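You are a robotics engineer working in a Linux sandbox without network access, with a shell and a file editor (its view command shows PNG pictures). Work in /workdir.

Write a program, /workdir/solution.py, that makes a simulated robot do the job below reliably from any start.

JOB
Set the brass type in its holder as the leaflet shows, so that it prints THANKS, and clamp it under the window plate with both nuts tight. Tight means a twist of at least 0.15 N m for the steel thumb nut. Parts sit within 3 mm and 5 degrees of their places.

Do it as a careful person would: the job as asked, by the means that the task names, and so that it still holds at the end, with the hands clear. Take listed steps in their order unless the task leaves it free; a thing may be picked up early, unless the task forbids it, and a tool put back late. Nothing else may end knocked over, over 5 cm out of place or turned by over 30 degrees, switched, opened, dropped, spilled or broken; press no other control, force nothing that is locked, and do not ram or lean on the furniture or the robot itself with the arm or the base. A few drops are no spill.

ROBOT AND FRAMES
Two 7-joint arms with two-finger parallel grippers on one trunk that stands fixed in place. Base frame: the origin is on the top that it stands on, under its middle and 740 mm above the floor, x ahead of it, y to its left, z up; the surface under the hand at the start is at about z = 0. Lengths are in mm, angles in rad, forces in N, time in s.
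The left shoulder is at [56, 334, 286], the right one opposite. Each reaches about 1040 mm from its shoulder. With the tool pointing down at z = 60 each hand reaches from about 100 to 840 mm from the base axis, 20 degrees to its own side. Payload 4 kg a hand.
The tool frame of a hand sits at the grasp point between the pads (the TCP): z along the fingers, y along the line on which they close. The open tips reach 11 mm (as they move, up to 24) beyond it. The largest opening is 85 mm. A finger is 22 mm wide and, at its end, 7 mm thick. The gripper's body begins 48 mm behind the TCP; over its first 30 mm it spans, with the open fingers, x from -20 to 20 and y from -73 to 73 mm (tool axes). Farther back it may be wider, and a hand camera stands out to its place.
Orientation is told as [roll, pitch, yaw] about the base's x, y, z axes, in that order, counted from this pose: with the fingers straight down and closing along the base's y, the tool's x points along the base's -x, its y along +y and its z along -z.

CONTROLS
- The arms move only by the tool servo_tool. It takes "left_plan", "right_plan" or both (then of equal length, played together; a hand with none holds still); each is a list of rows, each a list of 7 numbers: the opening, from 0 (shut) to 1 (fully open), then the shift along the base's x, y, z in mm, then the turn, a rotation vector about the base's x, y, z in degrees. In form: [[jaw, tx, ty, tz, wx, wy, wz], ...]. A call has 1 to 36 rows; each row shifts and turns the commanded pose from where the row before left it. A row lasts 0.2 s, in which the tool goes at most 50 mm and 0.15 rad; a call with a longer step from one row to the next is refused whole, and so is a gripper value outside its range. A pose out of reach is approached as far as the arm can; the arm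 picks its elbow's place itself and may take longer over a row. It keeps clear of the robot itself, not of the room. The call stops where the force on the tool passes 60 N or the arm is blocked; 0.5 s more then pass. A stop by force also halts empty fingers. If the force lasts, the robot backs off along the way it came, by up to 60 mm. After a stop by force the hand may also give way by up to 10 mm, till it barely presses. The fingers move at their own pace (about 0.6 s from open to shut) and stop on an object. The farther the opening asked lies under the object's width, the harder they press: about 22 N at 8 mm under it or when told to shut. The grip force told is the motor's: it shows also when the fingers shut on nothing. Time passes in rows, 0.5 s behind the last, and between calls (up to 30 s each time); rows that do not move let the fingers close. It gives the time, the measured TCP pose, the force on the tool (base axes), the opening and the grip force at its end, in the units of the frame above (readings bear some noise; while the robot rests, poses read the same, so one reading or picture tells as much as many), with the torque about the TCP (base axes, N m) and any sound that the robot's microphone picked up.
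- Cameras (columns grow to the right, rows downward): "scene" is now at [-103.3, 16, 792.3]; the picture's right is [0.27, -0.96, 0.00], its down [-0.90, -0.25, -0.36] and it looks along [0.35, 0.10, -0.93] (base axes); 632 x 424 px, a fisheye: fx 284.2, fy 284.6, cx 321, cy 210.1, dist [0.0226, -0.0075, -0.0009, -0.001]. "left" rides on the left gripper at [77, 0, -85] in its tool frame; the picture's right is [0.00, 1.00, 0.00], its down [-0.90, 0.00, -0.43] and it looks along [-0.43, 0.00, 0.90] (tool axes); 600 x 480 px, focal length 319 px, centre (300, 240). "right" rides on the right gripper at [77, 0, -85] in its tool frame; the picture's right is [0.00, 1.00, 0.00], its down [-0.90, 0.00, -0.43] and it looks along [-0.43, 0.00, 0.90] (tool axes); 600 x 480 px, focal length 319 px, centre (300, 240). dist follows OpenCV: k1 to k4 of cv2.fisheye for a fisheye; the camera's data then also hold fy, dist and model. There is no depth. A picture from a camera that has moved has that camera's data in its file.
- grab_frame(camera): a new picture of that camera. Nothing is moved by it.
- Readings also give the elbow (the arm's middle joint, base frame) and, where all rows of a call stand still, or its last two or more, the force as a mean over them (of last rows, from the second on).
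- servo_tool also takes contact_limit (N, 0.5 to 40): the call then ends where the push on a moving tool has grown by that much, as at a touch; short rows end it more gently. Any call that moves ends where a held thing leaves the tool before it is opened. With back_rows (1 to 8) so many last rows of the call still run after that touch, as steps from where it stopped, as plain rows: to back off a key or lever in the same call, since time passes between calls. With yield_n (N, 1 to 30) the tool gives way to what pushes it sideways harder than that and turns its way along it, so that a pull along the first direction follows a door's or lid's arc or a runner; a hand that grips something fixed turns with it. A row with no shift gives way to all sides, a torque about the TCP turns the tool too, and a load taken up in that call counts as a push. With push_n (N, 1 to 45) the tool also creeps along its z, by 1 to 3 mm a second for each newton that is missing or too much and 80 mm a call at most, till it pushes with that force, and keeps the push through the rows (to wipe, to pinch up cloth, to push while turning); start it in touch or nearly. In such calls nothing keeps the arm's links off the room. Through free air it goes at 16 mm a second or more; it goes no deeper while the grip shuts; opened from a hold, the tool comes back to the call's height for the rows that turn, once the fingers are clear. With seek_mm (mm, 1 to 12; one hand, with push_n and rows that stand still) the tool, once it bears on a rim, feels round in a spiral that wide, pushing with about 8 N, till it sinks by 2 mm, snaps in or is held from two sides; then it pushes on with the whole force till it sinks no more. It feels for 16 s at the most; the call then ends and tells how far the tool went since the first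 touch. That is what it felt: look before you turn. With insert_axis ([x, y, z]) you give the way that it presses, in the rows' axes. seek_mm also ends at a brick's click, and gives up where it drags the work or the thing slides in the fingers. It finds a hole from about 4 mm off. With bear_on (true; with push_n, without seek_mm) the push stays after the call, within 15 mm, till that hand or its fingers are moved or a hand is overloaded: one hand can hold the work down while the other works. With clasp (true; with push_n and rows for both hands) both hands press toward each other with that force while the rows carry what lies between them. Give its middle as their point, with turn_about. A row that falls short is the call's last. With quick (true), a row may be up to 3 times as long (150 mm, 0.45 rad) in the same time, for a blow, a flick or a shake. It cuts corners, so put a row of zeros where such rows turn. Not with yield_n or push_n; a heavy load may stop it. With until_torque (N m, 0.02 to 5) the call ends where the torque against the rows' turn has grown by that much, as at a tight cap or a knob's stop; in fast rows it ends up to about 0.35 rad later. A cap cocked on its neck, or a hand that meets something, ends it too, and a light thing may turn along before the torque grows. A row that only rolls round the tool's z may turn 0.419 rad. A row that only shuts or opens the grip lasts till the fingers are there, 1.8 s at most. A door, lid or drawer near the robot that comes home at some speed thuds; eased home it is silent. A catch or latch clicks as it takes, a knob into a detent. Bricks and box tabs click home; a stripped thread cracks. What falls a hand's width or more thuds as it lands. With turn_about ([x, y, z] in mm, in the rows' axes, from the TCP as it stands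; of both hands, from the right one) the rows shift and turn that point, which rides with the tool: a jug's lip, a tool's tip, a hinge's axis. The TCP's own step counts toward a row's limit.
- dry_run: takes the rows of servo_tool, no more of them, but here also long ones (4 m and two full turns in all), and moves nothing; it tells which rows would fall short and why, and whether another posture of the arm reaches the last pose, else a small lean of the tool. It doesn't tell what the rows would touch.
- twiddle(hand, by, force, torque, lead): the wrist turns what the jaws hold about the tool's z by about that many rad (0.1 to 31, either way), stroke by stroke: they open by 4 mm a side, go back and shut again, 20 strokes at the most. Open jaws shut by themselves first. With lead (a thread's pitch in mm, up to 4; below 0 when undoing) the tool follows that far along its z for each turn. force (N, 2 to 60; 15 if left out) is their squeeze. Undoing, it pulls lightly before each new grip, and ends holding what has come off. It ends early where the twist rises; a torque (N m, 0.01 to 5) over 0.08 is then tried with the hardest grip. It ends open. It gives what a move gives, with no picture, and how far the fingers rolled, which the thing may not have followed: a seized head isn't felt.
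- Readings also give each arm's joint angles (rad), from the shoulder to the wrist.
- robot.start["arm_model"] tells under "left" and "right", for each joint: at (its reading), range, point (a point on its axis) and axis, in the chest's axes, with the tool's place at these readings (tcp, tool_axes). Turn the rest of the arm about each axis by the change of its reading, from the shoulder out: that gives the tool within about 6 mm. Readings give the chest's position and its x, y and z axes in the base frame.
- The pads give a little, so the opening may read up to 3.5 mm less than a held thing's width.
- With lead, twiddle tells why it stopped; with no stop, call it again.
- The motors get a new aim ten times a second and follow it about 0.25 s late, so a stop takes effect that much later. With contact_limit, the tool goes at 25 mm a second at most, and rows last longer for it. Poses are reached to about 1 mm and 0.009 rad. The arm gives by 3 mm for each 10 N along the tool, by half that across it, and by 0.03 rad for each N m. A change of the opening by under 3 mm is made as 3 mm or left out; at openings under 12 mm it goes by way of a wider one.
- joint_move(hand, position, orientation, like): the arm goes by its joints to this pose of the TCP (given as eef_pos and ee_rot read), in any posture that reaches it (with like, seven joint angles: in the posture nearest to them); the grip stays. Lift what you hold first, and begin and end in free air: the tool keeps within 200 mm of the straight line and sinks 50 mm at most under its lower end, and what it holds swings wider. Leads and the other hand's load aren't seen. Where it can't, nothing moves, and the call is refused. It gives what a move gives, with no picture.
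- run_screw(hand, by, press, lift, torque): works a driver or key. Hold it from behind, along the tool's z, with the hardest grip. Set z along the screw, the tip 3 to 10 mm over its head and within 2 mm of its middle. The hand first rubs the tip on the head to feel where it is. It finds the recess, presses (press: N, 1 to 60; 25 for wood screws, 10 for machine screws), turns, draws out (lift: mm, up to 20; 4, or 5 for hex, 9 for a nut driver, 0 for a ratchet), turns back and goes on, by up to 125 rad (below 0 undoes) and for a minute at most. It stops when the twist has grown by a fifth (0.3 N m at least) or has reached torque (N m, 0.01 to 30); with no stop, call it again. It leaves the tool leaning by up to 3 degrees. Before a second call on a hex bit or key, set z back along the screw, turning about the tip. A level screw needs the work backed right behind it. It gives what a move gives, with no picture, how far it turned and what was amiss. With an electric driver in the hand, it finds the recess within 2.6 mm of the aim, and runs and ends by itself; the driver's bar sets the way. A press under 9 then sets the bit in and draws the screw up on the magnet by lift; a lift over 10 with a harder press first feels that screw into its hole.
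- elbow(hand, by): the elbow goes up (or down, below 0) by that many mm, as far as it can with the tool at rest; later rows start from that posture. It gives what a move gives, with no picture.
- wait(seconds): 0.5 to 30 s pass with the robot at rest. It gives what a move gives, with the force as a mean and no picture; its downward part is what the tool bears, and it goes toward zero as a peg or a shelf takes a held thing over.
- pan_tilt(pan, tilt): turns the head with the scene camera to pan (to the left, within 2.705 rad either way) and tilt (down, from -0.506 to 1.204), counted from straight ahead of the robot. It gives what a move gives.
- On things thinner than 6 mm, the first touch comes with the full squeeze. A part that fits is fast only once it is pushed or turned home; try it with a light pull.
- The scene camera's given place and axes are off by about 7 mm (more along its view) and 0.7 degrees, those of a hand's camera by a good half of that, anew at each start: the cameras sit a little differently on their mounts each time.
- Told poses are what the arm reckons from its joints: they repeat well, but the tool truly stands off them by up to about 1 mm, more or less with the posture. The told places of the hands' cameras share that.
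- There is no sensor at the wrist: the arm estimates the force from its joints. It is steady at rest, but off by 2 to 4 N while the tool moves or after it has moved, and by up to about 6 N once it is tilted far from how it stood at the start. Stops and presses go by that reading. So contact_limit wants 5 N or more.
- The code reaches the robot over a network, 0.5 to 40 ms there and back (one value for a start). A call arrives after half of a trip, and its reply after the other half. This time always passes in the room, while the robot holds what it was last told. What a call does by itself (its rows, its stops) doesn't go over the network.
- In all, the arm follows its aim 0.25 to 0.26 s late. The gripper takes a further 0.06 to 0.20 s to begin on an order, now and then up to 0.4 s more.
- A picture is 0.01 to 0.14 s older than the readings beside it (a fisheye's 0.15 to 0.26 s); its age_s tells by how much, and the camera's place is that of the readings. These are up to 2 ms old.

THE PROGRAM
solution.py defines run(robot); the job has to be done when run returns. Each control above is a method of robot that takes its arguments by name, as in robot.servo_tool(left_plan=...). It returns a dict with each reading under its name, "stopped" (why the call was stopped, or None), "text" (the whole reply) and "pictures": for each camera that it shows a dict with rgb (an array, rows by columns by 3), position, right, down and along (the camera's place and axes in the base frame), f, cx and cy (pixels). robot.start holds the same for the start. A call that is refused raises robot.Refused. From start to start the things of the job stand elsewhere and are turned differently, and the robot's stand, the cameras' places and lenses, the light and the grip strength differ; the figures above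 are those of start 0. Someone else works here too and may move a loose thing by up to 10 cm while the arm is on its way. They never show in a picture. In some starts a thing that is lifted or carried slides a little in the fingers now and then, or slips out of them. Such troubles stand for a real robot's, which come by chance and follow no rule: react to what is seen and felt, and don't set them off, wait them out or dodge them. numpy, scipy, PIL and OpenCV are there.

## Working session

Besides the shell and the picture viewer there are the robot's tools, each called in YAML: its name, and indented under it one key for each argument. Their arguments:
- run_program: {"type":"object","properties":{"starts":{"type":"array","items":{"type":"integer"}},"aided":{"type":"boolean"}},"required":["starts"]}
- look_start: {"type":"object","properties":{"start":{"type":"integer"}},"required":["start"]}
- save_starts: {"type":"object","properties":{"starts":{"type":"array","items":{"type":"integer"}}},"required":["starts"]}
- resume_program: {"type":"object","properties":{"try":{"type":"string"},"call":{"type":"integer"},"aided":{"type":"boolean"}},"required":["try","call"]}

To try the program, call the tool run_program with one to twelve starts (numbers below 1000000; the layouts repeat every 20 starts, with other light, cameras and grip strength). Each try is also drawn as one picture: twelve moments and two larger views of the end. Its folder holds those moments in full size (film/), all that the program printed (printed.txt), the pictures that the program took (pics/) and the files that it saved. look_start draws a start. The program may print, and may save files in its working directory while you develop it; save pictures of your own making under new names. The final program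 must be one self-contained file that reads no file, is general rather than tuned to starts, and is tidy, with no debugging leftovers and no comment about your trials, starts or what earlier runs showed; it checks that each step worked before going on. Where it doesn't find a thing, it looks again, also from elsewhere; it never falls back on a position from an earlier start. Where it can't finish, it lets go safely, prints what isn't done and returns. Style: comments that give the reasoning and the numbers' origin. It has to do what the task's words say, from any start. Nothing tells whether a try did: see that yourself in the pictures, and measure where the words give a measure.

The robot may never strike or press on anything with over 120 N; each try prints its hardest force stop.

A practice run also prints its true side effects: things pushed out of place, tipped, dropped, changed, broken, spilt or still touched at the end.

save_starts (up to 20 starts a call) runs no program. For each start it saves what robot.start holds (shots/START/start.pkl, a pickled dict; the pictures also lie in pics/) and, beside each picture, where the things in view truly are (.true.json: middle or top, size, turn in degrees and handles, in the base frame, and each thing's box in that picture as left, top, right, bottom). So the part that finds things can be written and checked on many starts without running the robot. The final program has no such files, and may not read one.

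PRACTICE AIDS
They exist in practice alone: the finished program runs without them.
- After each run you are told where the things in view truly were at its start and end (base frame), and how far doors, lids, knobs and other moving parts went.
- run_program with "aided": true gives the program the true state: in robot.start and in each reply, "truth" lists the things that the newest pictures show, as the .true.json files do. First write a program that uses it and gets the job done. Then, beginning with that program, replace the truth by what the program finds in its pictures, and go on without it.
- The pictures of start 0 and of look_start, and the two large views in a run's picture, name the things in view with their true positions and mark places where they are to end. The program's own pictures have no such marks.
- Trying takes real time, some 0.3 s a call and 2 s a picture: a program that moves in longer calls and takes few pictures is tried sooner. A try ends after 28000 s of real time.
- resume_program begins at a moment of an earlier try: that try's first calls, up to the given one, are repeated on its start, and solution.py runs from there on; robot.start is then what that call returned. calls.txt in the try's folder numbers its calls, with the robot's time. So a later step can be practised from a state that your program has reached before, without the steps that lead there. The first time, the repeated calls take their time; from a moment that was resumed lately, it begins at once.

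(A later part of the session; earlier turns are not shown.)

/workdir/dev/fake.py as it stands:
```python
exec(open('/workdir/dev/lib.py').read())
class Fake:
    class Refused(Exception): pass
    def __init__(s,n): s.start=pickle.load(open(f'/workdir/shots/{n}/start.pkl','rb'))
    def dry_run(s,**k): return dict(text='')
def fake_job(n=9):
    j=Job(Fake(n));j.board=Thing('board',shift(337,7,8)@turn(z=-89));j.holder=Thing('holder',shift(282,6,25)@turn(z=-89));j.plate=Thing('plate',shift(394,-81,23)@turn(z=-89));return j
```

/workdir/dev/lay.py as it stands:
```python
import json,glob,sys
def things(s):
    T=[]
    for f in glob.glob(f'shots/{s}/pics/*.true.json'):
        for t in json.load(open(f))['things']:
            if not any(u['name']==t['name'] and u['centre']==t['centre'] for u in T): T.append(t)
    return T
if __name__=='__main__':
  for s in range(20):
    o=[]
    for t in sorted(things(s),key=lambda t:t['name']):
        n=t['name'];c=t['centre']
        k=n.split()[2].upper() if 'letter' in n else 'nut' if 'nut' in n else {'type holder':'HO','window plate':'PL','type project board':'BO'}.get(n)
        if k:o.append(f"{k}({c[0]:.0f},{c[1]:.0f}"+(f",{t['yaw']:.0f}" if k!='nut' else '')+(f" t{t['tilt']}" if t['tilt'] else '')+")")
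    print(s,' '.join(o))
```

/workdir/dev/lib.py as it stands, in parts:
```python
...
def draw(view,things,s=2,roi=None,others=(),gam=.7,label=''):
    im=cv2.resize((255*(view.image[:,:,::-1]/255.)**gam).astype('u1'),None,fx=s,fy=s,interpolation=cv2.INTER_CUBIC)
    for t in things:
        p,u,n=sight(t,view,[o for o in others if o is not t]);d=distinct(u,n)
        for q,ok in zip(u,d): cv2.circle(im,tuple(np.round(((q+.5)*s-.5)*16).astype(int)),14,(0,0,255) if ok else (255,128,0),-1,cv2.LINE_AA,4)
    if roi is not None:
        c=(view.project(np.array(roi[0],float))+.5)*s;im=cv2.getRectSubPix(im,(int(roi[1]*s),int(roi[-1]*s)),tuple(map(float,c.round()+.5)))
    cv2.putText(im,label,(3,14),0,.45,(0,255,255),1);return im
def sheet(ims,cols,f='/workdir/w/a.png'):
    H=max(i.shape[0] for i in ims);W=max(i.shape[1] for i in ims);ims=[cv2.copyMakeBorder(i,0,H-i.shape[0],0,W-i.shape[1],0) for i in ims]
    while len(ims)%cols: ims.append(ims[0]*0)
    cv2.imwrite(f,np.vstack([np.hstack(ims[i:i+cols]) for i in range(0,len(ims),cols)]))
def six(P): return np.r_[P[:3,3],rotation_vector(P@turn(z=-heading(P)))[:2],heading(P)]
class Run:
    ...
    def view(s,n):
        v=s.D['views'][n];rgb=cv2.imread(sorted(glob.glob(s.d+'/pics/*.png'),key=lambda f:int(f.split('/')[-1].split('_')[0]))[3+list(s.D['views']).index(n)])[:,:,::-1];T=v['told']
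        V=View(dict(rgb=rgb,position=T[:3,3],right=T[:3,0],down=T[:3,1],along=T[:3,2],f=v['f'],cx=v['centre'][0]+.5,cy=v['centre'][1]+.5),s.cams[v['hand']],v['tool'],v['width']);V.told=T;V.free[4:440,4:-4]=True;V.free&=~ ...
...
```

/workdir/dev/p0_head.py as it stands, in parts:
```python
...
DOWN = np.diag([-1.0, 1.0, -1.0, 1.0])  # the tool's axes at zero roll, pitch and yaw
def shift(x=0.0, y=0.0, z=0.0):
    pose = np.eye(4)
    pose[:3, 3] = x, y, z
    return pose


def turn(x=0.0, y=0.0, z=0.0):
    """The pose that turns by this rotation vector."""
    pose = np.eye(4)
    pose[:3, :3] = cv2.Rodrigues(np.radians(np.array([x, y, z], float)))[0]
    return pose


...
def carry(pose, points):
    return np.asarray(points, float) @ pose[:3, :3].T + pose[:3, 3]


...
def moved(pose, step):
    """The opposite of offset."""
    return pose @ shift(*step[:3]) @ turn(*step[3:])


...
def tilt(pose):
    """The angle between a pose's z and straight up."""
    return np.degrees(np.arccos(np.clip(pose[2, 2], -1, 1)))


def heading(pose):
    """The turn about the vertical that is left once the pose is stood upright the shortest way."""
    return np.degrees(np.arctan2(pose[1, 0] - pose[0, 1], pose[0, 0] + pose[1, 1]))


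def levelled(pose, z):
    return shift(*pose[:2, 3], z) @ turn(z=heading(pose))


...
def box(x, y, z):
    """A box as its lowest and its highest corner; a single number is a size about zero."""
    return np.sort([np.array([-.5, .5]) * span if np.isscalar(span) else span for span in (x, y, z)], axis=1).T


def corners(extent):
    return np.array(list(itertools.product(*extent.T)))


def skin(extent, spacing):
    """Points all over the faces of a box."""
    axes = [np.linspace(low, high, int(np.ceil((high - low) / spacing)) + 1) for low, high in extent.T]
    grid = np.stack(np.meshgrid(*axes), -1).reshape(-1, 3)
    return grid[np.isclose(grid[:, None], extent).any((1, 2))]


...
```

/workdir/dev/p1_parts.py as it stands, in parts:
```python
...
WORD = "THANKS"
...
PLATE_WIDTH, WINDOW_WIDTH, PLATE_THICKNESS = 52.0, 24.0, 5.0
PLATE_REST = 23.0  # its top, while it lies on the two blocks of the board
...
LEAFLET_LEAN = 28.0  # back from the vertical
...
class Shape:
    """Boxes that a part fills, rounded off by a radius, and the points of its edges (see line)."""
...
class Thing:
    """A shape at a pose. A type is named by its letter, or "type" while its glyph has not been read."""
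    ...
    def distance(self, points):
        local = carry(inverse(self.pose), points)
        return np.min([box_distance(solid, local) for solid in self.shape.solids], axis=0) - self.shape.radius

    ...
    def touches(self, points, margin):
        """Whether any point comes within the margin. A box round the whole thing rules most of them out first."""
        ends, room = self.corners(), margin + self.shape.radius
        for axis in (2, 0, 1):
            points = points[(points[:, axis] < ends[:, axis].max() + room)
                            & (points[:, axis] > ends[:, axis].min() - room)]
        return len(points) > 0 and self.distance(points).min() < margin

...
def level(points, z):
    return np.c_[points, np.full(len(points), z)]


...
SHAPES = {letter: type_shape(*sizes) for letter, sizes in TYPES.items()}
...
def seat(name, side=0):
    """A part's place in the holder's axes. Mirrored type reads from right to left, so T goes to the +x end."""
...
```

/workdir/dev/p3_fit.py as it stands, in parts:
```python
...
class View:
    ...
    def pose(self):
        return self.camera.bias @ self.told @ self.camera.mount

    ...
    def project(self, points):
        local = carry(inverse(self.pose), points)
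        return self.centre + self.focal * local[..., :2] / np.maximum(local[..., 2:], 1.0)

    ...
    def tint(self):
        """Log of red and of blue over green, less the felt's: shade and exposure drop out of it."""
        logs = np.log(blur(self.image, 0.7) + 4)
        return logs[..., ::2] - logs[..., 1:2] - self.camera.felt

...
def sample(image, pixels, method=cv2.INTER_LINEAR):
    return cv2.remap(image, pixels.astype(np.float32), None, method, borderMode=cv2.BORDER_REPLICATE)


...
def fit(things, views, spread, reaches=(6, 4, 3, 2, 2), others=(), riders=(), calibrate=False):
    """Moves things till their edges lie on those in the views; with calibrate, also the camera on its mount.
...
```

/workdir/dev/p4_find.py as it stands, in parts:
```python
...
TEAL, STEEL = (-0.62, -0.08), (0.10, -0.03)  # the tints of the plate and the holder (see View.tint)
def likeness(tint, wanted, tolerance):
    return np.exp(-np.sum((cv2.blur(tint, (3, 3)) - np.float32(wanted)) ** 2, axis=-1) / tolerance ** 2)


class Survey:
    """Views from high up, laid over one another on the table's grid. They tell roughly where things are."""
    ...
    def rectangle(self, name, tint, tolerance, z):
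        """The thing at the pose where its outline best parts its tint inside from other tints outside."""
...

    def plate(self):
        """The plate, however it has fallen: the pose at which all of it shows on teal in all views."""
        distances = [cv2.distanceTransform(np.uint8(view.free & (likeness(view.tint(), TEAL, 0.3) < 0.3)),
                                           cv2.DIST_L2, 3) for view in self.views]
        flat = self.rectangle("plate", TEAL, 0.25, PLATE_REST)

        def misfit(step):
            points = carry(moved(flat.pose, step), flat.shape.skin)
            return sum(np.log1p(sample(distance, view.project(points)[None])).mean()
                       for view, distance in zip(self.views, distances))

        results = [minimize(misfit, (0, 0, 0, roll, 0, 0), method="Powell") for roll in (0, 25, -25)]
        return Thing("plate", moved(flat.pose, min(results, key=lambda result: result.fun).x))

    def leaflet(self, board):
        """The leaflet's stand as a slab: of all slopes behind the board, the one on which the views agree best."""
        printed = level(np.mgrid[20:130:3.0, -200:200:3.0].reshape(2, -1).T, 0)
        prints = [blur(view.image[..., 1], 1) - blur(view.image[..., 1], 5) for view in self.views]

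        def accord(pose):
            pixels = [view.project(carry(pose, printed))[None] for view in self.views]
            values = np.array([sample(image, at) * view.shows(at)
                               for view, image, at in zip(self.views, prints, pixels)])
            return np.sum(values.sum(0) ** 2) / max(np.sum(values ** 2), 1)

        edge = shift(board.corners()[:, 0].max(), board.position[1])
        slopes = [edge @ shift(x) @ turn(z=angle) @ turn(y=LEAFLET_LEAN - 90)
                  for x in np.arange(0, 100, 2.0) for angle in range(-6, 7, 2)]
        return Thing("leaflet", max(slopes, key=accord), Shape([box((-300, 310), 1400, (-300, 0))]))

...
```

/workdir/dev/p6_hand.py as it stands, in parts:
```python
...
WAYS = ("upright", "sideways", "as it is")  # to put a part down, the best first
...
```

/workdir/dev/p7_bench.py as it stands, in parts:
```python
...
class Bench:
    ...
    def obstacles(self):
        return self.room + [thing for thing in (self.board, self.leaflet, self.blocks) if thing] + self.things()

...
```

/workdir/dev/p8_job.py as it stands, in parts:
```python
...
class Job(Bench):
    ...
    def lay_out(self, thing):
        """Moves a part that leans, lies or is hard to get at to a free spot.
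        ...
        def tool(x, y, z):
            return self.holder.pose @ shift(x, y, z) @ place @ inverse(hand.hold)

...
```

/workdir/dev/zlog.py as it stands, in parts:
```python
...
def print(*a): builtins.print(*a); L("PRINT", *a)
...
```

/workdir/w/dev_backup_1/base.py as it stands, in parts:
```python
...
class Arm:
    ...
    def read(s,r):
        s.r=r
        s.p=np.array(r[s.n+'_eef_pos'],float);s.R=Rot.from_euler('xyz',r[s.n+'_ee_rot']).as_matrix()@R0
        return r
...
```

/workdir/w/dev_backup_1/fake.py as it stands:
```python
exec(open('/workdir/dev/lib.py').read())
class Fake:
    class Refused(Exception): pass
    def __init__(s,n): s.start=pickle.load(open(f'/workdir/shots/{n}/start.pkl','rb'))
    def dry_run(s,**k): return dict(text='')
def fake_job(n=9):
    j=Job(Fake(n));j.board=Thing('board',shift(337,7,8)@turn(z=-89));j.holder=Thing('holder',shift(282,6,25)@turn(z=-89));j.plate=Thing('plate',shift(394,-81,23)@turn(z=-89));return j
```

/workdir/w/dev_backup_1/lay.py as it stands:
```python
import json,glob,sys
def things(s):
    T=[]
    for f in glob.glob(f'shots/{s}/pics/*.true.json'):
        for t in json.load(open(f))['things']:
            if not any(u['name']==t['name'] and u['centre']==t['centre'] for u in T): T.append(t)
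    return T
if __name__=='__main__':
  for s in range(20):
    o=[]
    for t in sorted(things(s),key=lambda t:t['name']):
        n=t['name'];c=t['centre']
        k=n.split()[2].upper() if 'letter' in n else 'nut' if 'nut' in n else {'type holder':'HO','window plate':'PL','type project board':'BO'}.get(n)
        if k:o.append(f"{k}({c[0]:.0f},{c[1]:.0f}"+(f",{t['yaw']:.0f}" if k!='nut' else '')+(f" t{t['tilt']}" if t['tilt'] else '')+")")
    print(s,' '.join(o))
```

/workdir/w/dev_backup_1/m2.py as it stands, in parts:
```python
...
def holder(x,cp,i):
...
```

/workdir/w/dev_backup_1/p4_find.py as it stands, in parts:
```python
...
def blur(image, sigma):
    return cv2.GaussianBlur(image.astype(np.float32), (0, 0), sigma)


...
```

```bash
cd /workdir && cat > w/pl1.py <<'EOF'
exec(open('/workdir/dev/lib.py').read())
import re
def surveys(d):
    R=Run(d);L=open(R.d+'/log.txt').read().split('\n');ns=list(R.D['views'])
    for i,l in enumerate(L):
        if '> survey' in l:
            a=int(l[1:5]);b=int(next(x for x in L[i+1:] if ' > ' in x and 'make' not in x)[1:5]);yield R,[n for n in ns if a<n<=b],[n for n in ns if n>b][:3]
for d in sys.argv[1:]:
    for k,(R,ns,close) in enumerate(surveys(d)):
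        if k>3 and k<8: continue
        vs=[R.view(n) for n in ns];S=Survey(vs,[]);t0=time.time();P=S.plate();t1=time.time()-t0
        t=[t for v in vs for t in v.truth if t['name']=='window plate'][0]
        print(d,ns[0],len(ns),six(P.pose),'mid',carry(P.pose,(0,0,-2.5)),f'tilt {tilt(P.pose):.1f}','| truth',t['centre'],t['yaw'],t['tilt'],f'{t1:.1f}s')
        if k:
            cv=[R.view(n) for n in close];m=fit([P],cv,(5,5,3,4,2,2),(10,8,6,4,3,2,2));print('    fit',carry(P.pose,(0,0,-2.5)),f'tilt {tilt(P.pose):.1f}',heading(P.pose),m)
            sheet([draw(v,[P],1) for v in cv+vs[:3]],3,f'/workdir/w/pl_{d[-1]}_{k}.png')
EOF
python3 w/pl1.py 017_start7 017_start6 017_start0 017_start3
```

```text
017_start7 3 8 [391.93 -89.15  20.16   0.96   4.19  88.56] mid [391.74 -89.11  17.67] tilt 4.3 | truth [391.0, -87.0, 21.0] -92.0 0 2.2s
017_start7 341 8 [392.06 -89.34  19.42   0.89   3.71  88.5 ] mid [391.9  -89.31  16.93] tilt 3.8 | truth [391.0, -87.0, 21.0] -92.0 0 2.3s
    fit [390.7  -87.74  20.09] tilt 0.5 88.19734568819574 [np.float64(0.8979206049149339)]
017_start7 496 8 [323.52 -29.77  23.87   1.66  22.18  89.21] mid [322.58 -29.7   21.56] tilt 22.2 | truth [321.0, -28.0, 25.0] -91.0 11 1.5s
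    fit [320.4  -28.59  24.91] tilt 10.9 88.90659092316307 [np.float64(0.9590551181102362)]
017_start7 528 8 [323.28 -29.58  24.06   1.6   21.9   89.13] mid [322.35 -29.51  21.74] tilt 22.0 | truth [321.0, -28.0, 25.0] -91.0 11 1.6s
    fit [320.63 -28.83  24.73] tilt 10.7 88.86608343228195 [np.float64(0.9697428139183056)]
017_start7 658 8 [ 321.4   -29.54   20.     -7.58 -159.15   85.64] mid [322.28 -29.58  22.34] tilt 159.3 | truth [321.0, -28.0, 25.0] -91.0 11 1.8s
    fit [320.65 -28.49  24.88] tilt 169.0 87.6050591167689 [np.float64(0.9631410256410257)]
017_start7 684 8 [323.57 -29.79  23.94   2.16  22.41  89.2 ] mid [322.62 -29.7   21.63] tilt 22.5 | truth [321.0, -28.0, 25.0] -91.0 11 1.7s
    fit [320.62 -28.63  24.73] tilt 10.8 88.91933176802823 [np.float64(0.9368421052631579)]
017_start7 710 8 [323.57 -29.63  23.89   1.85  21.6   89.36] mid [322.65 -29.56  21.57] tilt 21.7 | truth [321.0, -28.0, 25.0] -91.0 11 2.0s
    fit [320.64 -28.28  24.92] tilt 11.2 88.91546431455394 [np.float64(0.9276923076923077)]
017_start6 3 8 [ 346.   -207.39   19.05    1.36    4.47   90.34] mid [ 345.8  -207.33   16.56] tilt 4.7 | truth [344.0, -205.0, 21.0] -90.0 0 2.0s
017_start6 528 8 [ 345.55 -208.77   18.51    0.74    3.82   90.76] mid [ 345.39 -208.73   16.02] tilt 3.9 | truth [343.0, -206.0, 21.0] -89.0 0 1.8s
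    fit [ 344.26 -205.93   20.25] tilt 0.5 90.5256896562048 [np.float64(0.9497907949790795)]
017_start0 3 8 [354.19 -79.16  17.64   0.2    5.74  90.4 ] mid [353.94 -79.15  15.15] tilt 5.7 | truth [352.0, -76.0, 21.0] -90.0 0 1.9s
017_start0 193 8 [354.09 -79.02  18.44  -0.14   5.83  90.31] mid [353.83 -79.02  15.96] tilt 5.8 | truth [352.0, -76.0, 21.0] -90.0 0 2.3s
    fit [351.82 -76.68  20.54] tilt 1.0 90.44185759880439 [np.float64(0.9068825910931174)]
017_start3 3 8 [395.79 -55.38  19.38   0.17   4.97  90.18] mid [395.57 -55.38  16.89] tilt 5.0 | truth [394.0, -55.0, 21.0] -90.0 0 2.2s
```

```bash
cd /workdir && python3 - <<'EOF'
s=open('dev/p4_find.py').read()
i=s.index('    def plate(self):');j=s.index('    def leaflet(self')
s=s[:i]+'''    def plate(self):
        """The plate, however it has fallen: the pose at which all views show teal on it, and none round it."""
        flat = self.rectangle("plate", TEAL, 0.25, PLATE_REST)
        teals = [blur(likeness(view.tint(), TEAL, 0.25), 1.5) * view.free for view in self.views]
        points = level(np.mgrid[-126:127:6, -37:38:2].reshape(2, -1).T, -PLATE_THICKNESS / 2)
        weights = np.where(flat.distance(carry(flat.pose, points)) < 0, -1, 1)

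        def misfit(step):
            world = carry(moved(flat.pose, step), points)
            return sum(sample(teal, view.project(world)[None])[0] @ weights for view, teal in zip(self.views, teals))

        starts = itertools.product([0], [0], (-8, 12), (-20, 0, 20), [0], [0])
        results = [minimize(misfit, start, method="Nelder-Mead", options={
            "initial_simplex": start + np.diag([5, 5, 5, 8, 3, 3, 0])[:, :6], "xatol": 0.3, "fatol": 5})
            for start in starts]
        return Thing("plate", moved(flat.pose, min(results, key=lambda result: result.fun).x))

'''+s[j:]
open('dev/p4_find.py','w').write(s)
EOF
python3 w/pl1.py 017_start7 017_start6 017_start0 017_start3
```

```text
017_start7 3 8 [391.17 -88.74  21.02  -0.95  -3.14  88.02] mid [391.31 -88.78  18.52] tilt 3.3 | truth [391.0, -87.0, 21.0] -92.0 0 1.4s
017_start7 341 8 [391.49 -88.69  19.98  -1.21  -2.87  87.99] mid [391.62 -88.75  17.49] tilt 3.1 | truth [391.0, -87.0, 21.0] -92.0 0 1.3s
    fit [390.69 -87.73  20.09] tilt 0.7 88.19858780251629 [np.float64(0.8979206049149339)]
017_start7 496 8 [322.37 -29.87  25.77   0.21  11.49  88.71] mid [321.87 -29.86  23.32] tilt 11.5 | truth [321.0, -28.0, 25.0] -91.0 11 1.2s
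    fit [320.4  -28.59  24.91] tilt 10.9 88.9045501412133 [np.float64(0.957345971563981)]
017_start7 528 8 [322.27 -29.4   26.42   0.14  12.07  88.69] mid [321.75 -29.39  23.98] tilt 12.1 | truth [321.0, -28.0, 25.0] -91.0 11 1.3s
    fit [320.63 -28.83  24.72] tilt 10.6 88.86477245936506 [np.float64(0.9697428139183056)]
017_start7 658 8 [322.28 -29.54  26.34   0.27  11.71  88.72] mid [321.77 -29.52  23.89] tilt 11.7 | truth [321.0, -28.0, 25.0] -91.0 11 1.1s
    fit [320.64 -28.49  24.89] tilt 10.9 88.91055715104386 [np.float64(0.9672131147540983)]
017_start7 684 8 [322.42 -29.65  26.71   0.14  11.74  88.64] mid [321.91 -29.65  24.26] tilt 11.7 | truth [321.0, -28.0, 25.0] -91.0 11 1.2s
    fit [320.62 -28.63  24.72] tilt 10.7 88.91850816064152 [np.float64(0.9364599092284418)]
017_start7 710 8 [322.33 -29.56  26.41   0.5   11.71  88.75] mid [321.82 -29.53  23.96] tilt 11.7 | truth [321.0, -28.0, 25.0] -91.0 11 1.3s
    fit [320.64 -28.28  24.91] tilt 11.2 88.91405196703272 [np.float64(0.9318885448916409)]
017_start6 3 8 [ 345.38 -206.41   20.33   -0.77   -3.76   89.76] mid [ 345.54 -206.44   17.84] tilt 3.8 | truth [344.0, -205.0, 21.0] -90.0 0 1.1s
017_start6 528 8 [ 344.72 -207.23   20.48   -0.67   -2.66   90.29] mid [ 344.83 -207.26   17.98] tilt 2.7 | truth [343.0, -206.0, 21.0] -89.0 0 1.1s
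    fit [ 344.26 -205.92   20.28] tilt 0.1 90.52505822538069 [np.float64(0.9568345323741008)]
017_start0 3 8 [353.26 -78.49  20.27  -0.89  -1.7   90.23] mid [353.33 -78.53  17.77] tilt 1.9 | truth [352.0, -76.0, 21.0] -90.0 0 1.1s
017_start0 193 8 [353.51 -78.54  19.52  -1.36  -1.52  90.17] mid [353.58 -78.59  17.02] tilt 2.0 | truth [352.0, -76.0, 21.0] -90.0 0 1.0s
    fit [351.82 -76.67  20.54] tilt 1.1 90.44203588190523 [np.float64(0.8946322067594433)]
017_start3 3 8 [395.04 -54.73  19.9   -1.38  -4.42  89.72] mid [395.23 -54.79  17.41] tilt 4.6 | truth [394.0, -55.0, 21.0] -90.0 0 1.1s
```

```bash
cd /workdir && cat > w/g1.py <<'EOF'
exec(open('/workdir/dev/fake.py').read())
class Stop(Exception): pass
def plan(j,thing):
    t0=time.time();got={}
    def pick(thing,hand,grip,opening): got.update(hand=hand.name,grip=grip,opening=opening);raise Stop
    cg=j.choose_grip;n=[0]
    def choose(*a):
        n[0]+=1;r=cg(*a);got['place']=r and r[3];return r
    j.pick_up=pick;j.choose_grip=choose;j.make_way_for=lambda h:None
    for h in j.hands: h.make_way=lambda:None
    try: j.lay_out(thing)
    except Stop: g=got['grip'];print('  ',WAYS[n[0]-1],got['hand'],'w',g.width,'open',got['opening'],'grip',g.tool[:3,3],f'lean {tilt(thing.pose@g.tool@DOWN):.0f}->{tilt(got["place"]@g.tool@DOWN):.0f}','place',got['place'][:3,3],f'tilt {tilt(got["place"]):.0f} {time.time()-t0:.1f}s')
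    except Trouble as e: print('  ',e,f'{time.time()-t0:.1f}s')
    j.choose_grip=cg
    return got.get('place')
def scene(types=True,plate_on=False):
    j=fake_job();j.blocks=Thing('blocks',j.plate.pose);j.leaflet=Thing("leaflet",shift(520,0,0)@turn(y=LEAFLET_LEAN-90),Shape([box((-300,310),1400,(-300,0))]))
    if types: j.parts=[Thing(l,j.holder.pose@seat(l)) for l in WORD]
    if plate_on: j.plate.pose=j.holder.pose@seat('plate')
    return j
def drop(j,pose):
    # lower till it touches
    for z in np.arange(70,5,-.25):
        P=shift(0,0,z)@pose;pts=carry(P,np.concatenate([skin(s,2) for s in SHAPES['plate'].solids]))
        if any(b.touches(pts,.05) for b in j.obstacles() if b is not j.plate): return P
if __name__=='__main__':
  for dy,roll,dx in((38,11,34),(45,19,0),(30,-35,0),(25,-28,10),(0,0,20),(8,0,0),(52,0,0),(-40,-20,0),(20,0,60),(112-30,12,87)):
    j=scene();H=j.holder.pose
    for sg in (1,-1):
        P=drop(j,levelled(H,0)@shift(dx,dy,0)@turn(x=sg*roll))
        if sg==1 or P[2,3]<j.plate.pose[2,3]: j.plate.pose=P
    print('plate',dy,roll,six(j.plate.pose),'low',j.plate.corners()[:,2].min());plan(j,j.plate)
  for name,P in (('nut',shift(230,150,13)@turn(x=180)),('nut',shift(230,150,19)@turn(z=40)@turn(y=90)),('nut',shift(282-35,0,13)@turn(x=180)),('nut',shift(282-29,0,19)@turn(y=90)),('nut',shift(282-35,0,19)@turn(z=90)@turn(y=90)),('nut','stud'),('nut',shift(282,0,47)),('nut',shift(130,-99,10)@turn(x=30)),
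     ('K',shift(230,150,18.2)@turn(z=30)@turn(y=90)),('K',shift(230,150,20)@turn(z=30)@turn(y=180)),('type',shift(230,150,21)@turn(z=30)@turn(x=75)),('K',shift(282-34,0,18.2)@turn(z=90)@turn(y=90)),('K',shift(282-39,0,18.2)@turn(z=0)@turn(y=90)),('K',shift(282-36,0,18.2)@turn(z=0)@turn(y=-90)),('K',shift(282-39,0,19)@turn(z=90))):
    j=scene(name=='nut',name=='nut');t=Thing(name,j.holder.pose@seat('nut',1)@turn(x=180) if isinstance(P,str) else P);j.parts.append(t);print(name,t.position,f'{tilt(t.pose):.0f}')
    for k in range(4):
        p=plan(j,t)
        if p is None or tilt(p)<3: break
        t.pose=p
EOF
python3 w/g1.py
```

```text
plate 38 11 [320.59 -27.33  26.75  -0.19  11.   -89.  ] low 16.880830202971516
   upright left w 14.0 open 26.0 grip [ 0.   19.   16.66] lean 11->0 place [394. -81.  23.] tilt 0 0.0s
plate 45 19 [326.99   6.79  22.5   -0.33  19.   -89.  ] low 9.307635106117344
   there is no way to grip the plate 0.5s
plate 30 -35 [312.     6.52  32.5   -0.61  34.99 -89.  ] low 13.49125243342785
   upright left w 14.0 open 26.0 grip [  0.   -19.    16.66] lean 35->0 place [394. -81.  23.] tilt 0 0.0s
plate 25 -28 [307.17  -3.56  37.75  -0.49  28.   -89.  ] low 21.12900140327221
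   upright left w 52.0 open 64.0 grip [ 0.    0.   12.65] lean 28->0 place [394. -81.  23.] tilt 0 0.0s
plate 0 0 [282.35 -14.    45.     0.     0.   -89.  ] low 40.0
   upright left w 52.0 open 64.0 grip [ 0.    0.   12.65] lean 0->0 place [394. -81.  23.] tilt 0 0.0s
plate 8 0 [290.     6.14  45.     0.     0.   -89.  ] low 40.0
   upright left w 52.0 open 64.0 grip [ 0.    0.   12.65] lean 0->0 place [394. -81.  23.] tilt 0 0.0s
plate 52 0 [333.99   6.91  13.     0.     0.   -89.  ] low 8.0
   upright left w 14.0 open 26.0 grip [-20.    19.    21.36] lean 0->0 place [394. -81.  23.] tilt 0 0.1s
plate -40 -20 [242.01   5.3   23.5    0.35 -20.   -89.  ] low 9.909013169603075
   there is no way to grip the plate 0.6s
plate 20 0 [303.04 -53.64  45.     0.     0.   -89.  ] low 40.0
   upright left w 14.0 open 26.0 grip [ 0.   19.   16.66] lean 0->0 place [394. -81.  23.] tilt 0 0.0s
plate 82 12 [365.51 -79.56  20.75   0.21 -12.   -89.  ] low 10.453558035069232
   upright left w 14.0 open 26.0 grip [ 0.   19.   16.66] lean 12->0 place [394. -81.  23.] tilt 0 0.0s
nut [230. 150.  13.] 180
   sideways left w 22.0 open 34.0 grip [  4.29 -16.   -17.65] lean 60->30 place [220.   180.    18.82] tilt 90 3.0s
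   sideways left w 22.0 open 34.0 grip [  5.34 -19.94  -5.53] lean 15->15 place [220.   180.    18.82] tilt 90 1.2s
   sideways left w 22.0 open 34.0 grip [  5.34 -19.94  -5.53] lean 15->15 place [220.   180.    18.82] tilt 90 1.2s
   sideways left w 22.0 open 34.0 grip [  5.34 -19.94  -5.53] lean 15->15 place [220.   180.    18.82] tilt 90 1.2s
nut [230. 150.  19.] 90
   upright left w 22.0 open 34.0 grip [-16.57   0.    17.65] lean 30->60 place [280. 200.  13.] tilt 0 0.9s
nut [247.   0.  13.] 180
   as it is left w 22.0 open 34.0 grip [ -7.     0.   -21.37] lean 0->0 place [380. -80.  13.] tilt 180 2.9s
   sideways left w 22.0 open 34.0 grip [ -4.29  16.   -17.65] lean 60->30 place [380.   -80.    18.82] tilt 90 4.5s
   sideways left w 22.0 open 34.0 grip [-5.53 20.64  0.  ] lean 0->0 place [380.   -80.    18.82] tilt 90 2.8s
   sideways left w 22.0 open 34.0 grip [-5.53 20.64  0.  ] lean 0->0 place [380.   -80.    18.82] tilt 90 2.8s
nut [253.   0.  19.] 90
   there is no way to grip the nut 3.9s
nut [247.   0.  19.] 90
   there is no way to grip the nut 4.2s
nut [283.76 -94.98  35.  ] 180
   sideways left w 22.0 open 34.0 grip [-14.35  -8.28 -17.65] lean 60->30 place [ 280.   -180.     18.91] tilt 90 4.6s
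   upright left w 22.0 open 34.0 grip [-14.35  -8.28  17.65] lean 30->60 place [ 280. -200.   13.] tilt 0 0.7s
nut [282.   0.  47.] 0
   upright left w 22.0 open 34.0 grip [ 0.    0.   21.37] lean 0->0 place [380. -80.  13.] tilt 0 0.1s
nut [130. -99.  10.] 30
   upright left w 22.0 open 34.0 grip [ 0.    5.53 20.64] lean 15->15 place [ 220. -160.   13.] tilt 0 0.1s
K [230.  150.   18.2] 90
   sideways left w 30.0 open 42.0 grip [-18.16   0.    -2.63] lean 15->15 place [220.  180.   18.2] tilt 90 0.7s
   sideways left w 30.0 open 42.0 grip [-18.16   0.    -2.63] lean 15->15 place [220.  180.   18.2] tilt 90 0.9s
   sideways left w 30.0 open 42.0 grip [-18.16   0.    -2.63] lean 15->15 place [220.  180.   18.2] tilt 90 0.9s
   sideways left w 30.0 open 42.0 grip [-18.16   0.    -2.63] lean 15->15 place [220.  180.   18.2] tilt 90 0.9s
K [230. 150.  20.] 180
   sideways left w 30.0 open 42.0 grip [-13.29   0.   -20.79] lean 45->45 place [220.  180.   18.2] tilt 90 0.1s
   sideways left w 30.0 open 42.0 grip [-18.16   0.   -12.37] lean 15->15 place [220.  180.   18.2] tilt 90 0.3s
   sideways left w 30.0 open 42.0 grip [-18.16   0.   -12.37] lean 15->15 place [220.  180.   18.2] tilt 90 0.3s
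   sideways left w 30.0 open 42.0 grip [-18.16   0.   -12.37] lean 15->15 place [220.  180.   18.2] tilt 90 0.3s
type [230. 150.  21.] 75
   there is no way to grip the type 0.5s
K [248.    0.   18.2] 90
   there is no way to grip the K 1.4s
K [243.    0.   18.2] 90
   sideways left w 30.0 open 42.0 grip [-18.8   0.   -7.5] lean 0->0 place [ 220.  -160.    18.2] tilt 90 0.8s
   sideways left w 30.0 open 42.0 grip [-18.8   0.   -7.5] lean 0->0 place [ 220.  -160.    18.2] tilt 90 0.3s
   sideways left w 30.0 open 42.0 grip [-18.8   0.   -7.5] lean 0->0 place [ 220.  -160.    18.2] tilt 90 0.3s
   sideways left w 30.0 open 42.0 grip [-18.8   0.   -7.5] lean 0->0 place [ 220.  -160.    18.2] tilt 90 0.3s
K [246.    0.   18.2] 90
   sideways left w 22.0 open 34.0 grip [19.37  0.   10.5 ] lean 0->0 place [ 220.  -160.    18.2] tilt 90 0.2s
   sideways left w 30.0 open 42.0 grip [18.8  0.  -7.5] lean 0->0 place [ 220.  -160.    18.2] tilt 90 0.3s
   sideways left w 30.0 open 42.0 grip [18.8  0.  -7.5] lean 0->0 place [ 220.  -160.    18.2] tilt 90 0.3s
   sideways left w 30.0 open 42.0 grip [18.8  0.  -7.5] lean 0->0 place [ 220.  -160.    18.2] tilt 90 0.3s
K [243.   0.  19.] 0
   there is no way to grip the K 1.9s
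```

```bash
cd /workdir && sed -n 40,200p runs/017_start8/log.txt | grep -v "> get_clear\|> examine\|> take_stock\|> confirm\|> set_type\|> pick_up\|> choose_grip" | cut -c19-190 | head -110
```

```text
]    recognise [136, 139, 142] nut[336.21  11.17  13.15  -0.     0.01  -0.  ]
]   < examine nut[336.21  11.17  13.     0.     0.    -0.  ]
]    recognise [145, 148, 151] nut[ 186.01 -206.9    11.34    1.04  -46.8  -163.79]
]   < examine nut[ 186.01 -206.9    11.34    1.04  -46.8  -163.79]
]  > lay_out type[503.49 -23.39   9.79   7.99  92.84  -4.96]
]   < choose_grip (left,grip[ -21.61    0.     -2.29   -0.   -105.      0.  ]w22.0,34.00,[260.   -20.    18.25  -0.   -90.   180.  ])
]     fit type[502.77 -23.23   9.23   7.24  90.11  -4.55] by [ 0.6   0.1  -0.7  -0.33 -2.78  0.07] met 0.81 views [156]
]    > take type[502.77 -23.23   9.23   7.24  90.11  -4.55] [500.64 -23.08  30.86  -1.13 -14.56  -4.6 ] 22.00
]     glide [494.36 -22.59  55.05  -1.13 -14.56  -4.6 ] miss [ 0.87  0.3  -0.64 -0.16  0.22 -0.13]  w34.4
]     glide [500.64 -23.08  30.86  -1.13 -14.56  -4.6 ] miss [-0.55  0.31 -0.06 -0.12  0.22 -0.18]  w34.4
] PRINT While trying to set the T: the fingers have not got the type.
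]  > release
]   glide [490.05 -22.12  74.62  -1.01 -14.46  -4.45] miss [-0.04  0.02  0.39 -0.    0.    0.  ]  w40.0
]   recognise [164, 167, 170] type[503.62 -24.1    9.04   5.62  87.79  -3.69]
]  < examine type[503.62 -24.1    9.04   5.62  87.79  -3.69]
]  > lay_out type[503.62 -24.1    9.04   5.62  87.79  -3.69]
]   < choose_grip (left,grip[ -18.71    0.     -1.51   -0.   -105.      0.  ]w22.0,34.00,[260.   -20.    18.25  -0.   -90.   180.  ])
]     fit type[503.93 -24.37   8.9    5.59  87.82  -3.51] by [ 0.15 -0.25  0.33 -0.02  0.03  0.17] met 0.81 views [175]
]    > take type[503.93 -24.37   8.9    5.59  87.82  -3.51] [501.77 -24.28  27.55  -0.95 -16.97  -3.66] 22.00
]     glide [494.47 -23.87  51.46  -0.95 -16.97  -3.66] miss [-0.24  0.38 -0.13  0.18 -0.02 -0.07]  w33.9
]     glide [501.77 -24.28  27.55  -0.95 -16.97  -3.66] miss [ 0.68 -0.28 -0.42  0.12 -0.02 -0.07]  w33.9
] PRINT While trying to set the T: the fingers have not got the type.
]  > release
]   glide [487.77 -23.96  70.67  -0.59 -17.07  -3.65] miss [-0.45  0.98  0.06 -0.   -0.11 -0.  ]  w40.0
]   recognise [183, 186, 189] type[503.39 -25.44   9.43   4.98  94.83  -3.48]
]  < examine type[503.39 -25.44   9.43   4.98  94.83  -3.48]
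]  > lay_out type[503.39 -25.44   9.43   4.98  94.83  -3.48]
]   < choose_grip (left,grip[ -19.97    0.     -5.6    -0.   -105.      0.  ]w30.0,42.00,[260.   -20.    18.25  -0.   -90.   180.  ])
]     fit type[502.32 -25.38   8.81   4.99  90.74  -4.52] by [ 0.71  0.01 -1.01  0.2  -4.09 -0.89] met 0.83 views [194]
]    > take type[502.32 -25.38   8.81   4.99  90.74  -4.52] [497.06 -24.61  28.85  -2.11 -14.03  -2.96] 30.00
]     glide [491.   -23.7   53.09  -2.11 -14.03  -2.96] miss [-0.28  0.71  0.29  0.2   0.02 -0.2 ]  w43.1
]     glide [497.06 -24.61  28.85  -2.11 -14.03  -2.96] miss [ 0.66 -0.35 -0.47 -0.23  0.02 -0.09]  w43.1
]   STOPPED servo_tool stopped in row 3 (left hand): the held thing left the tool; the commanded pose is now the measured one
] PRINT While trying to set the T: the type has slipped out of the fingers.
]  > release
]   glide [485.59 -23.93 118.19  -1.9  -14.02  -2.96] miss [ 0.69  0.01  0.69 -0.    0.   -0.  ]  w31.9
]   recognise [203, 206, 209] type[500.93 -30.    12.7    2.92 114.43  -1.24]
]  < examine type[500.93 -30.    12.7    2.92 114.43  -1.24]
]  > lay_out type[500.93 -30.    12.7    2.92 114.43  -1.24]
]   < choose_grip (left,grip[ -16.78    0.     -6.19   -0.   -120.      0.  ]w22.0,34.00,[ 300.   -160.     18.25   -0.    -90.    180.  ])
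]     fit type[502.07 -29.89  12.91   3.61 111.3   -1.8 ] by [-0.66  0.14  0.95  0.36 -3.11 -0.01] met 1.00 views [214]
]    > take type[502.07 -29.89  12.91   3.61 111.3   -1.8 ] [502.42 -29.92  30.79  -0.23  -8.64  -1.88] 22.00
]     glide [498.66 -29.82  55.5   -0.23  -8.64  -1.88] miss [ 0.16 -0.6   0.02 -0.02 -0.06  0.29]  w34.7
]     glide [502.42 -29.92  30.79  -0.23  -8.64  -1.88] miss [-0.3  -0.68  0.58 -0.11  0.05 -0.28]  w34.7
] PRINT While trying to set the T: the fingers have not got the type.
]  > release
]   glide [496.16 -30.21  74.65  -0.13  -8.59  -1.6 ] miss [ 0.86 -0.12 -0.14 -0.    0.    0.  ]  w39.5
]   recognise [222, 225, 228] type[501.3  -31.34  13.06   0.33 113.     0.01]
]  < examine type[501.3  -31.34  13.06   0.33 113.     0.01]
]  > lay_out type[501.3  -31.34  13.06   0.33 113.     0.01]
]   < choose_grip (left,grip[ -18.16    0.    -12.37   -0.   -105.      0.  ]w30.0,42.00,[ 300.   -160.     18.25   -0.    -90.    180.  ])
]     fit type[501.86 -31.28  12.71   1.02 110.01  -0.38] by [ 0.1   0.06  0.65  0.33 -2.98  0.1 ] met 0.97 views [233]
]    > take type[501.86 -31.28  12.71   1.02 110.01  -0.38] [496.46 -31.27  34.     0.19   5.02  -0.58] 30.00
]     glide [498.64 -31.36  58.91   0.19   5.02  -0.58] miss [ 0.03 -0.06  0.35  0.03  0.31 -0.05]  w42.8
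]     glide [496.46 -31.27  34.     0.19   5.02  -0.58] miss [ 0.28  0.16 -0.03 -0.08  0.2  -0.05]  w42.8
]   glide [496.58 -31.31  78.86   0.16   5.21  -0.52] miss [ 0.02  0.3  -0.2  -0.11  0.    0.  ]  w30.0
]   > put_down [ 300.   -160.     18.25   -0.    -90.    180.  ]
]    STOPPED joint_move stopped (left hand): the held thing left the tool; the commanded pose is now the measured one
] PRINT While trying to set the T: the type has slipped out of the fingers.
]  > release
]   glide [458.65 -65.73 124.05  -0.36   0.6   40.62] miss [ 0.25 -0.03 -0.3  -0.    0.   -0.  ]  w31.9
]   recognise [243, 248, 253] type[475.49 -52.99  20.84  -2.36 177.69 138.09]
]  < examine type[475.49 -52.99  20.84  -2.36 177.69 138.09]
]  > lay_out type[475.49 -52.99  20.84  -2.36 177.69 138.09]
]   < choose_grip (left,grip[ -13.29    0.    -20.79   -0.   -135.      0.  ]w30.0,42.00,[ 300.   -160.     18.25   -0.    -90.    180.  ])
]     fit type[ 476.24  -52.71   20.1   -95.02  151.27 -160.22] by [ 0.71  0.29  0.76  1.29 -0.34 -1.04] met 0.89 views [258]
]    > take type[ 476.24  -52.71   20.1   -95.02  151.27 -160.22] [ 466.34  -62.28   40.58   32.3   -33.21 -135.39] 30.00
]     glide [ 453.37  -74.89   57.84   32.3   -33.21 -135.39] miss [ 0.64 -0.84  0.35  0.18  0.2  -0.15]  w42.0
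]     glide [ 466.34  -62.28   40.58   32.3   -33.21 -135.39] miss [-0.69  0.19 -0.11  0.18  0.2  -0.15]  w42.0
]   glide [ 466.18  -62.71   85.16   32.5   -33.3  -135.21] miss [ 0.82  0.21 -0.29  0.03 -0.12  0.08]  w30.0
]   > put_down [ 300.   -160.     18.25   -0.    -90.    180.  ]
]    STOPPED joint_move stopped (left hand): the held thing left the tool; the commanded pose is now the measured one
]    SOUND heard: thud
] PRINT While trying to set the T: the type has slipped out of the fingers.
]   recognise [267, 270, 273] None
]   recognise [276, 281, 286] None
]  > survey ((260,150,280,0),(260,230,300,90),(260,30,300,90),(270,100,280,180))
]  > find_again plate[ 394.29 -104.94   23.21   -0.12   -0.2   -89.95] (-0.62,-0.08) 0.25 (23.00,13,33,45) .
]   fit plate[ 393.96 -105.33   23.16   -0.05    0.29  -90.09] by [ 0.39 -0.33  0.16 -0.29 -0.05 -0.15] met 0.98 views [307, 310, 313]
]   fit plate[ 393.97 -105.33   23.15   -0.04    0.28  -90.09] by [ 0.39 -0.33 10.15 -0.28 -0.04 -0.15] met 0.98 views [307, 310, 313]
]   fit plate[ 393.97 -105.33   23.17   -0.04    0.3   -90.09] by [ 0.39 -0.33 -9.83 -0.3  -0.04 -0.15] met 0.98 views [307, 310, 313]
]   fit plate[ 393.97 -105.33   23.19   -0.04    0.29  -90.09] by [  0.39  -0.33 -21.81  -0.29  -0.04  -0.15] met 0.98 views [307, 310, 313]
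]  < find_again [ 393.96 -105.33   23.16   -0.05    0.29  -90.09]
]  > find_again holder[292.24  66.89  25.     0.26   0.08  -2.  ] (0.10,-0.03) 0.07 (25.00) .
]   fit holder[292.09  66.88  25.53  -0.19  -0.11  -2.23] by [-0.16 -0.02  0.53 -0.19 -0.12 -0.23] met 0.98 views [316, 319, 322]
]  < find_again [292.09  66.88  25.53  -0.19  -0.11  -2.23]
]  > find_parts .
]    recognise [325, 328, 331] type[447.39 -77.28  17.75 -84.36  32.94  68.59]
]   < examine type[447.39 -77.28  17.75 -84.36  32.94  68.59]
]  > lay_out type[447.39 -77.28  17.75 -84.36  32.94  68.59]
]   < choose_grip (right,grip[-17.94   0.    21.44   0.   -45.     0.  ]w22.0,34.00,[ 300. -160.   19.    0.    0.  180.])
]     fit type[447.38 -76.58  17.42 -86.14  32.16  68.8 ] by [ 0.33  0.26  0.65 -0.86  1.38 -0.66] met 0.76 views [336]
]    > take type[447.38 -76.58  17.42 -86.14  32.16  68.8 ] [454.88 -55.86  34.62 -44.18  15.88  69.23] 22.00
]     glide [461.06 -38.67  51.68 -44.18  15.88  69.23] miss [ 0.86 -0.98  0.64 -0.22 -0.02 -0.14]  w33.6
]     glide [454.88 -55.86  34.62 -44.18  15.88  69.23] miss [ 0.07 -1.15  0.14 -0.22 -0.02 -0.14]  w33.6
]   glide [456.   -56.4   79.59 -44.08  16.11  69.28] miss [-0.73  0.82 -0.36  0.07  0.17  0.04]  w22.1
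]   > put_down [ 300. -160.   19.    0.    0.  180.]
]    glide [ 317.9  -159.9    52.33   -0.25   45.02 -179.76] miss [ 0.45 -0.4  -0.4  -0.19  0.04  0.08]  w22.1
]    glide [ 317.9  -159.9    35.33   -0.25   45.02 -179.76] miss [-4.85 -0.29 -6.55 -0.15  0.04 -0.  ] TOUCH w22.1
]    > release
]     glide [ 351.01 -159.31   75.12   -0.42   44.98 -179.7 ] miss [-0.76 -0.11  0.38  0.35 -0.06 -0.28]  w31.9
]     recognise [350, 353, 356] T[ 299.9  -159.15   19.6     0.03   -0.      1.06]
]    < examine T[ 299.9  -159.15   19.      0.      0.      1.06]
```

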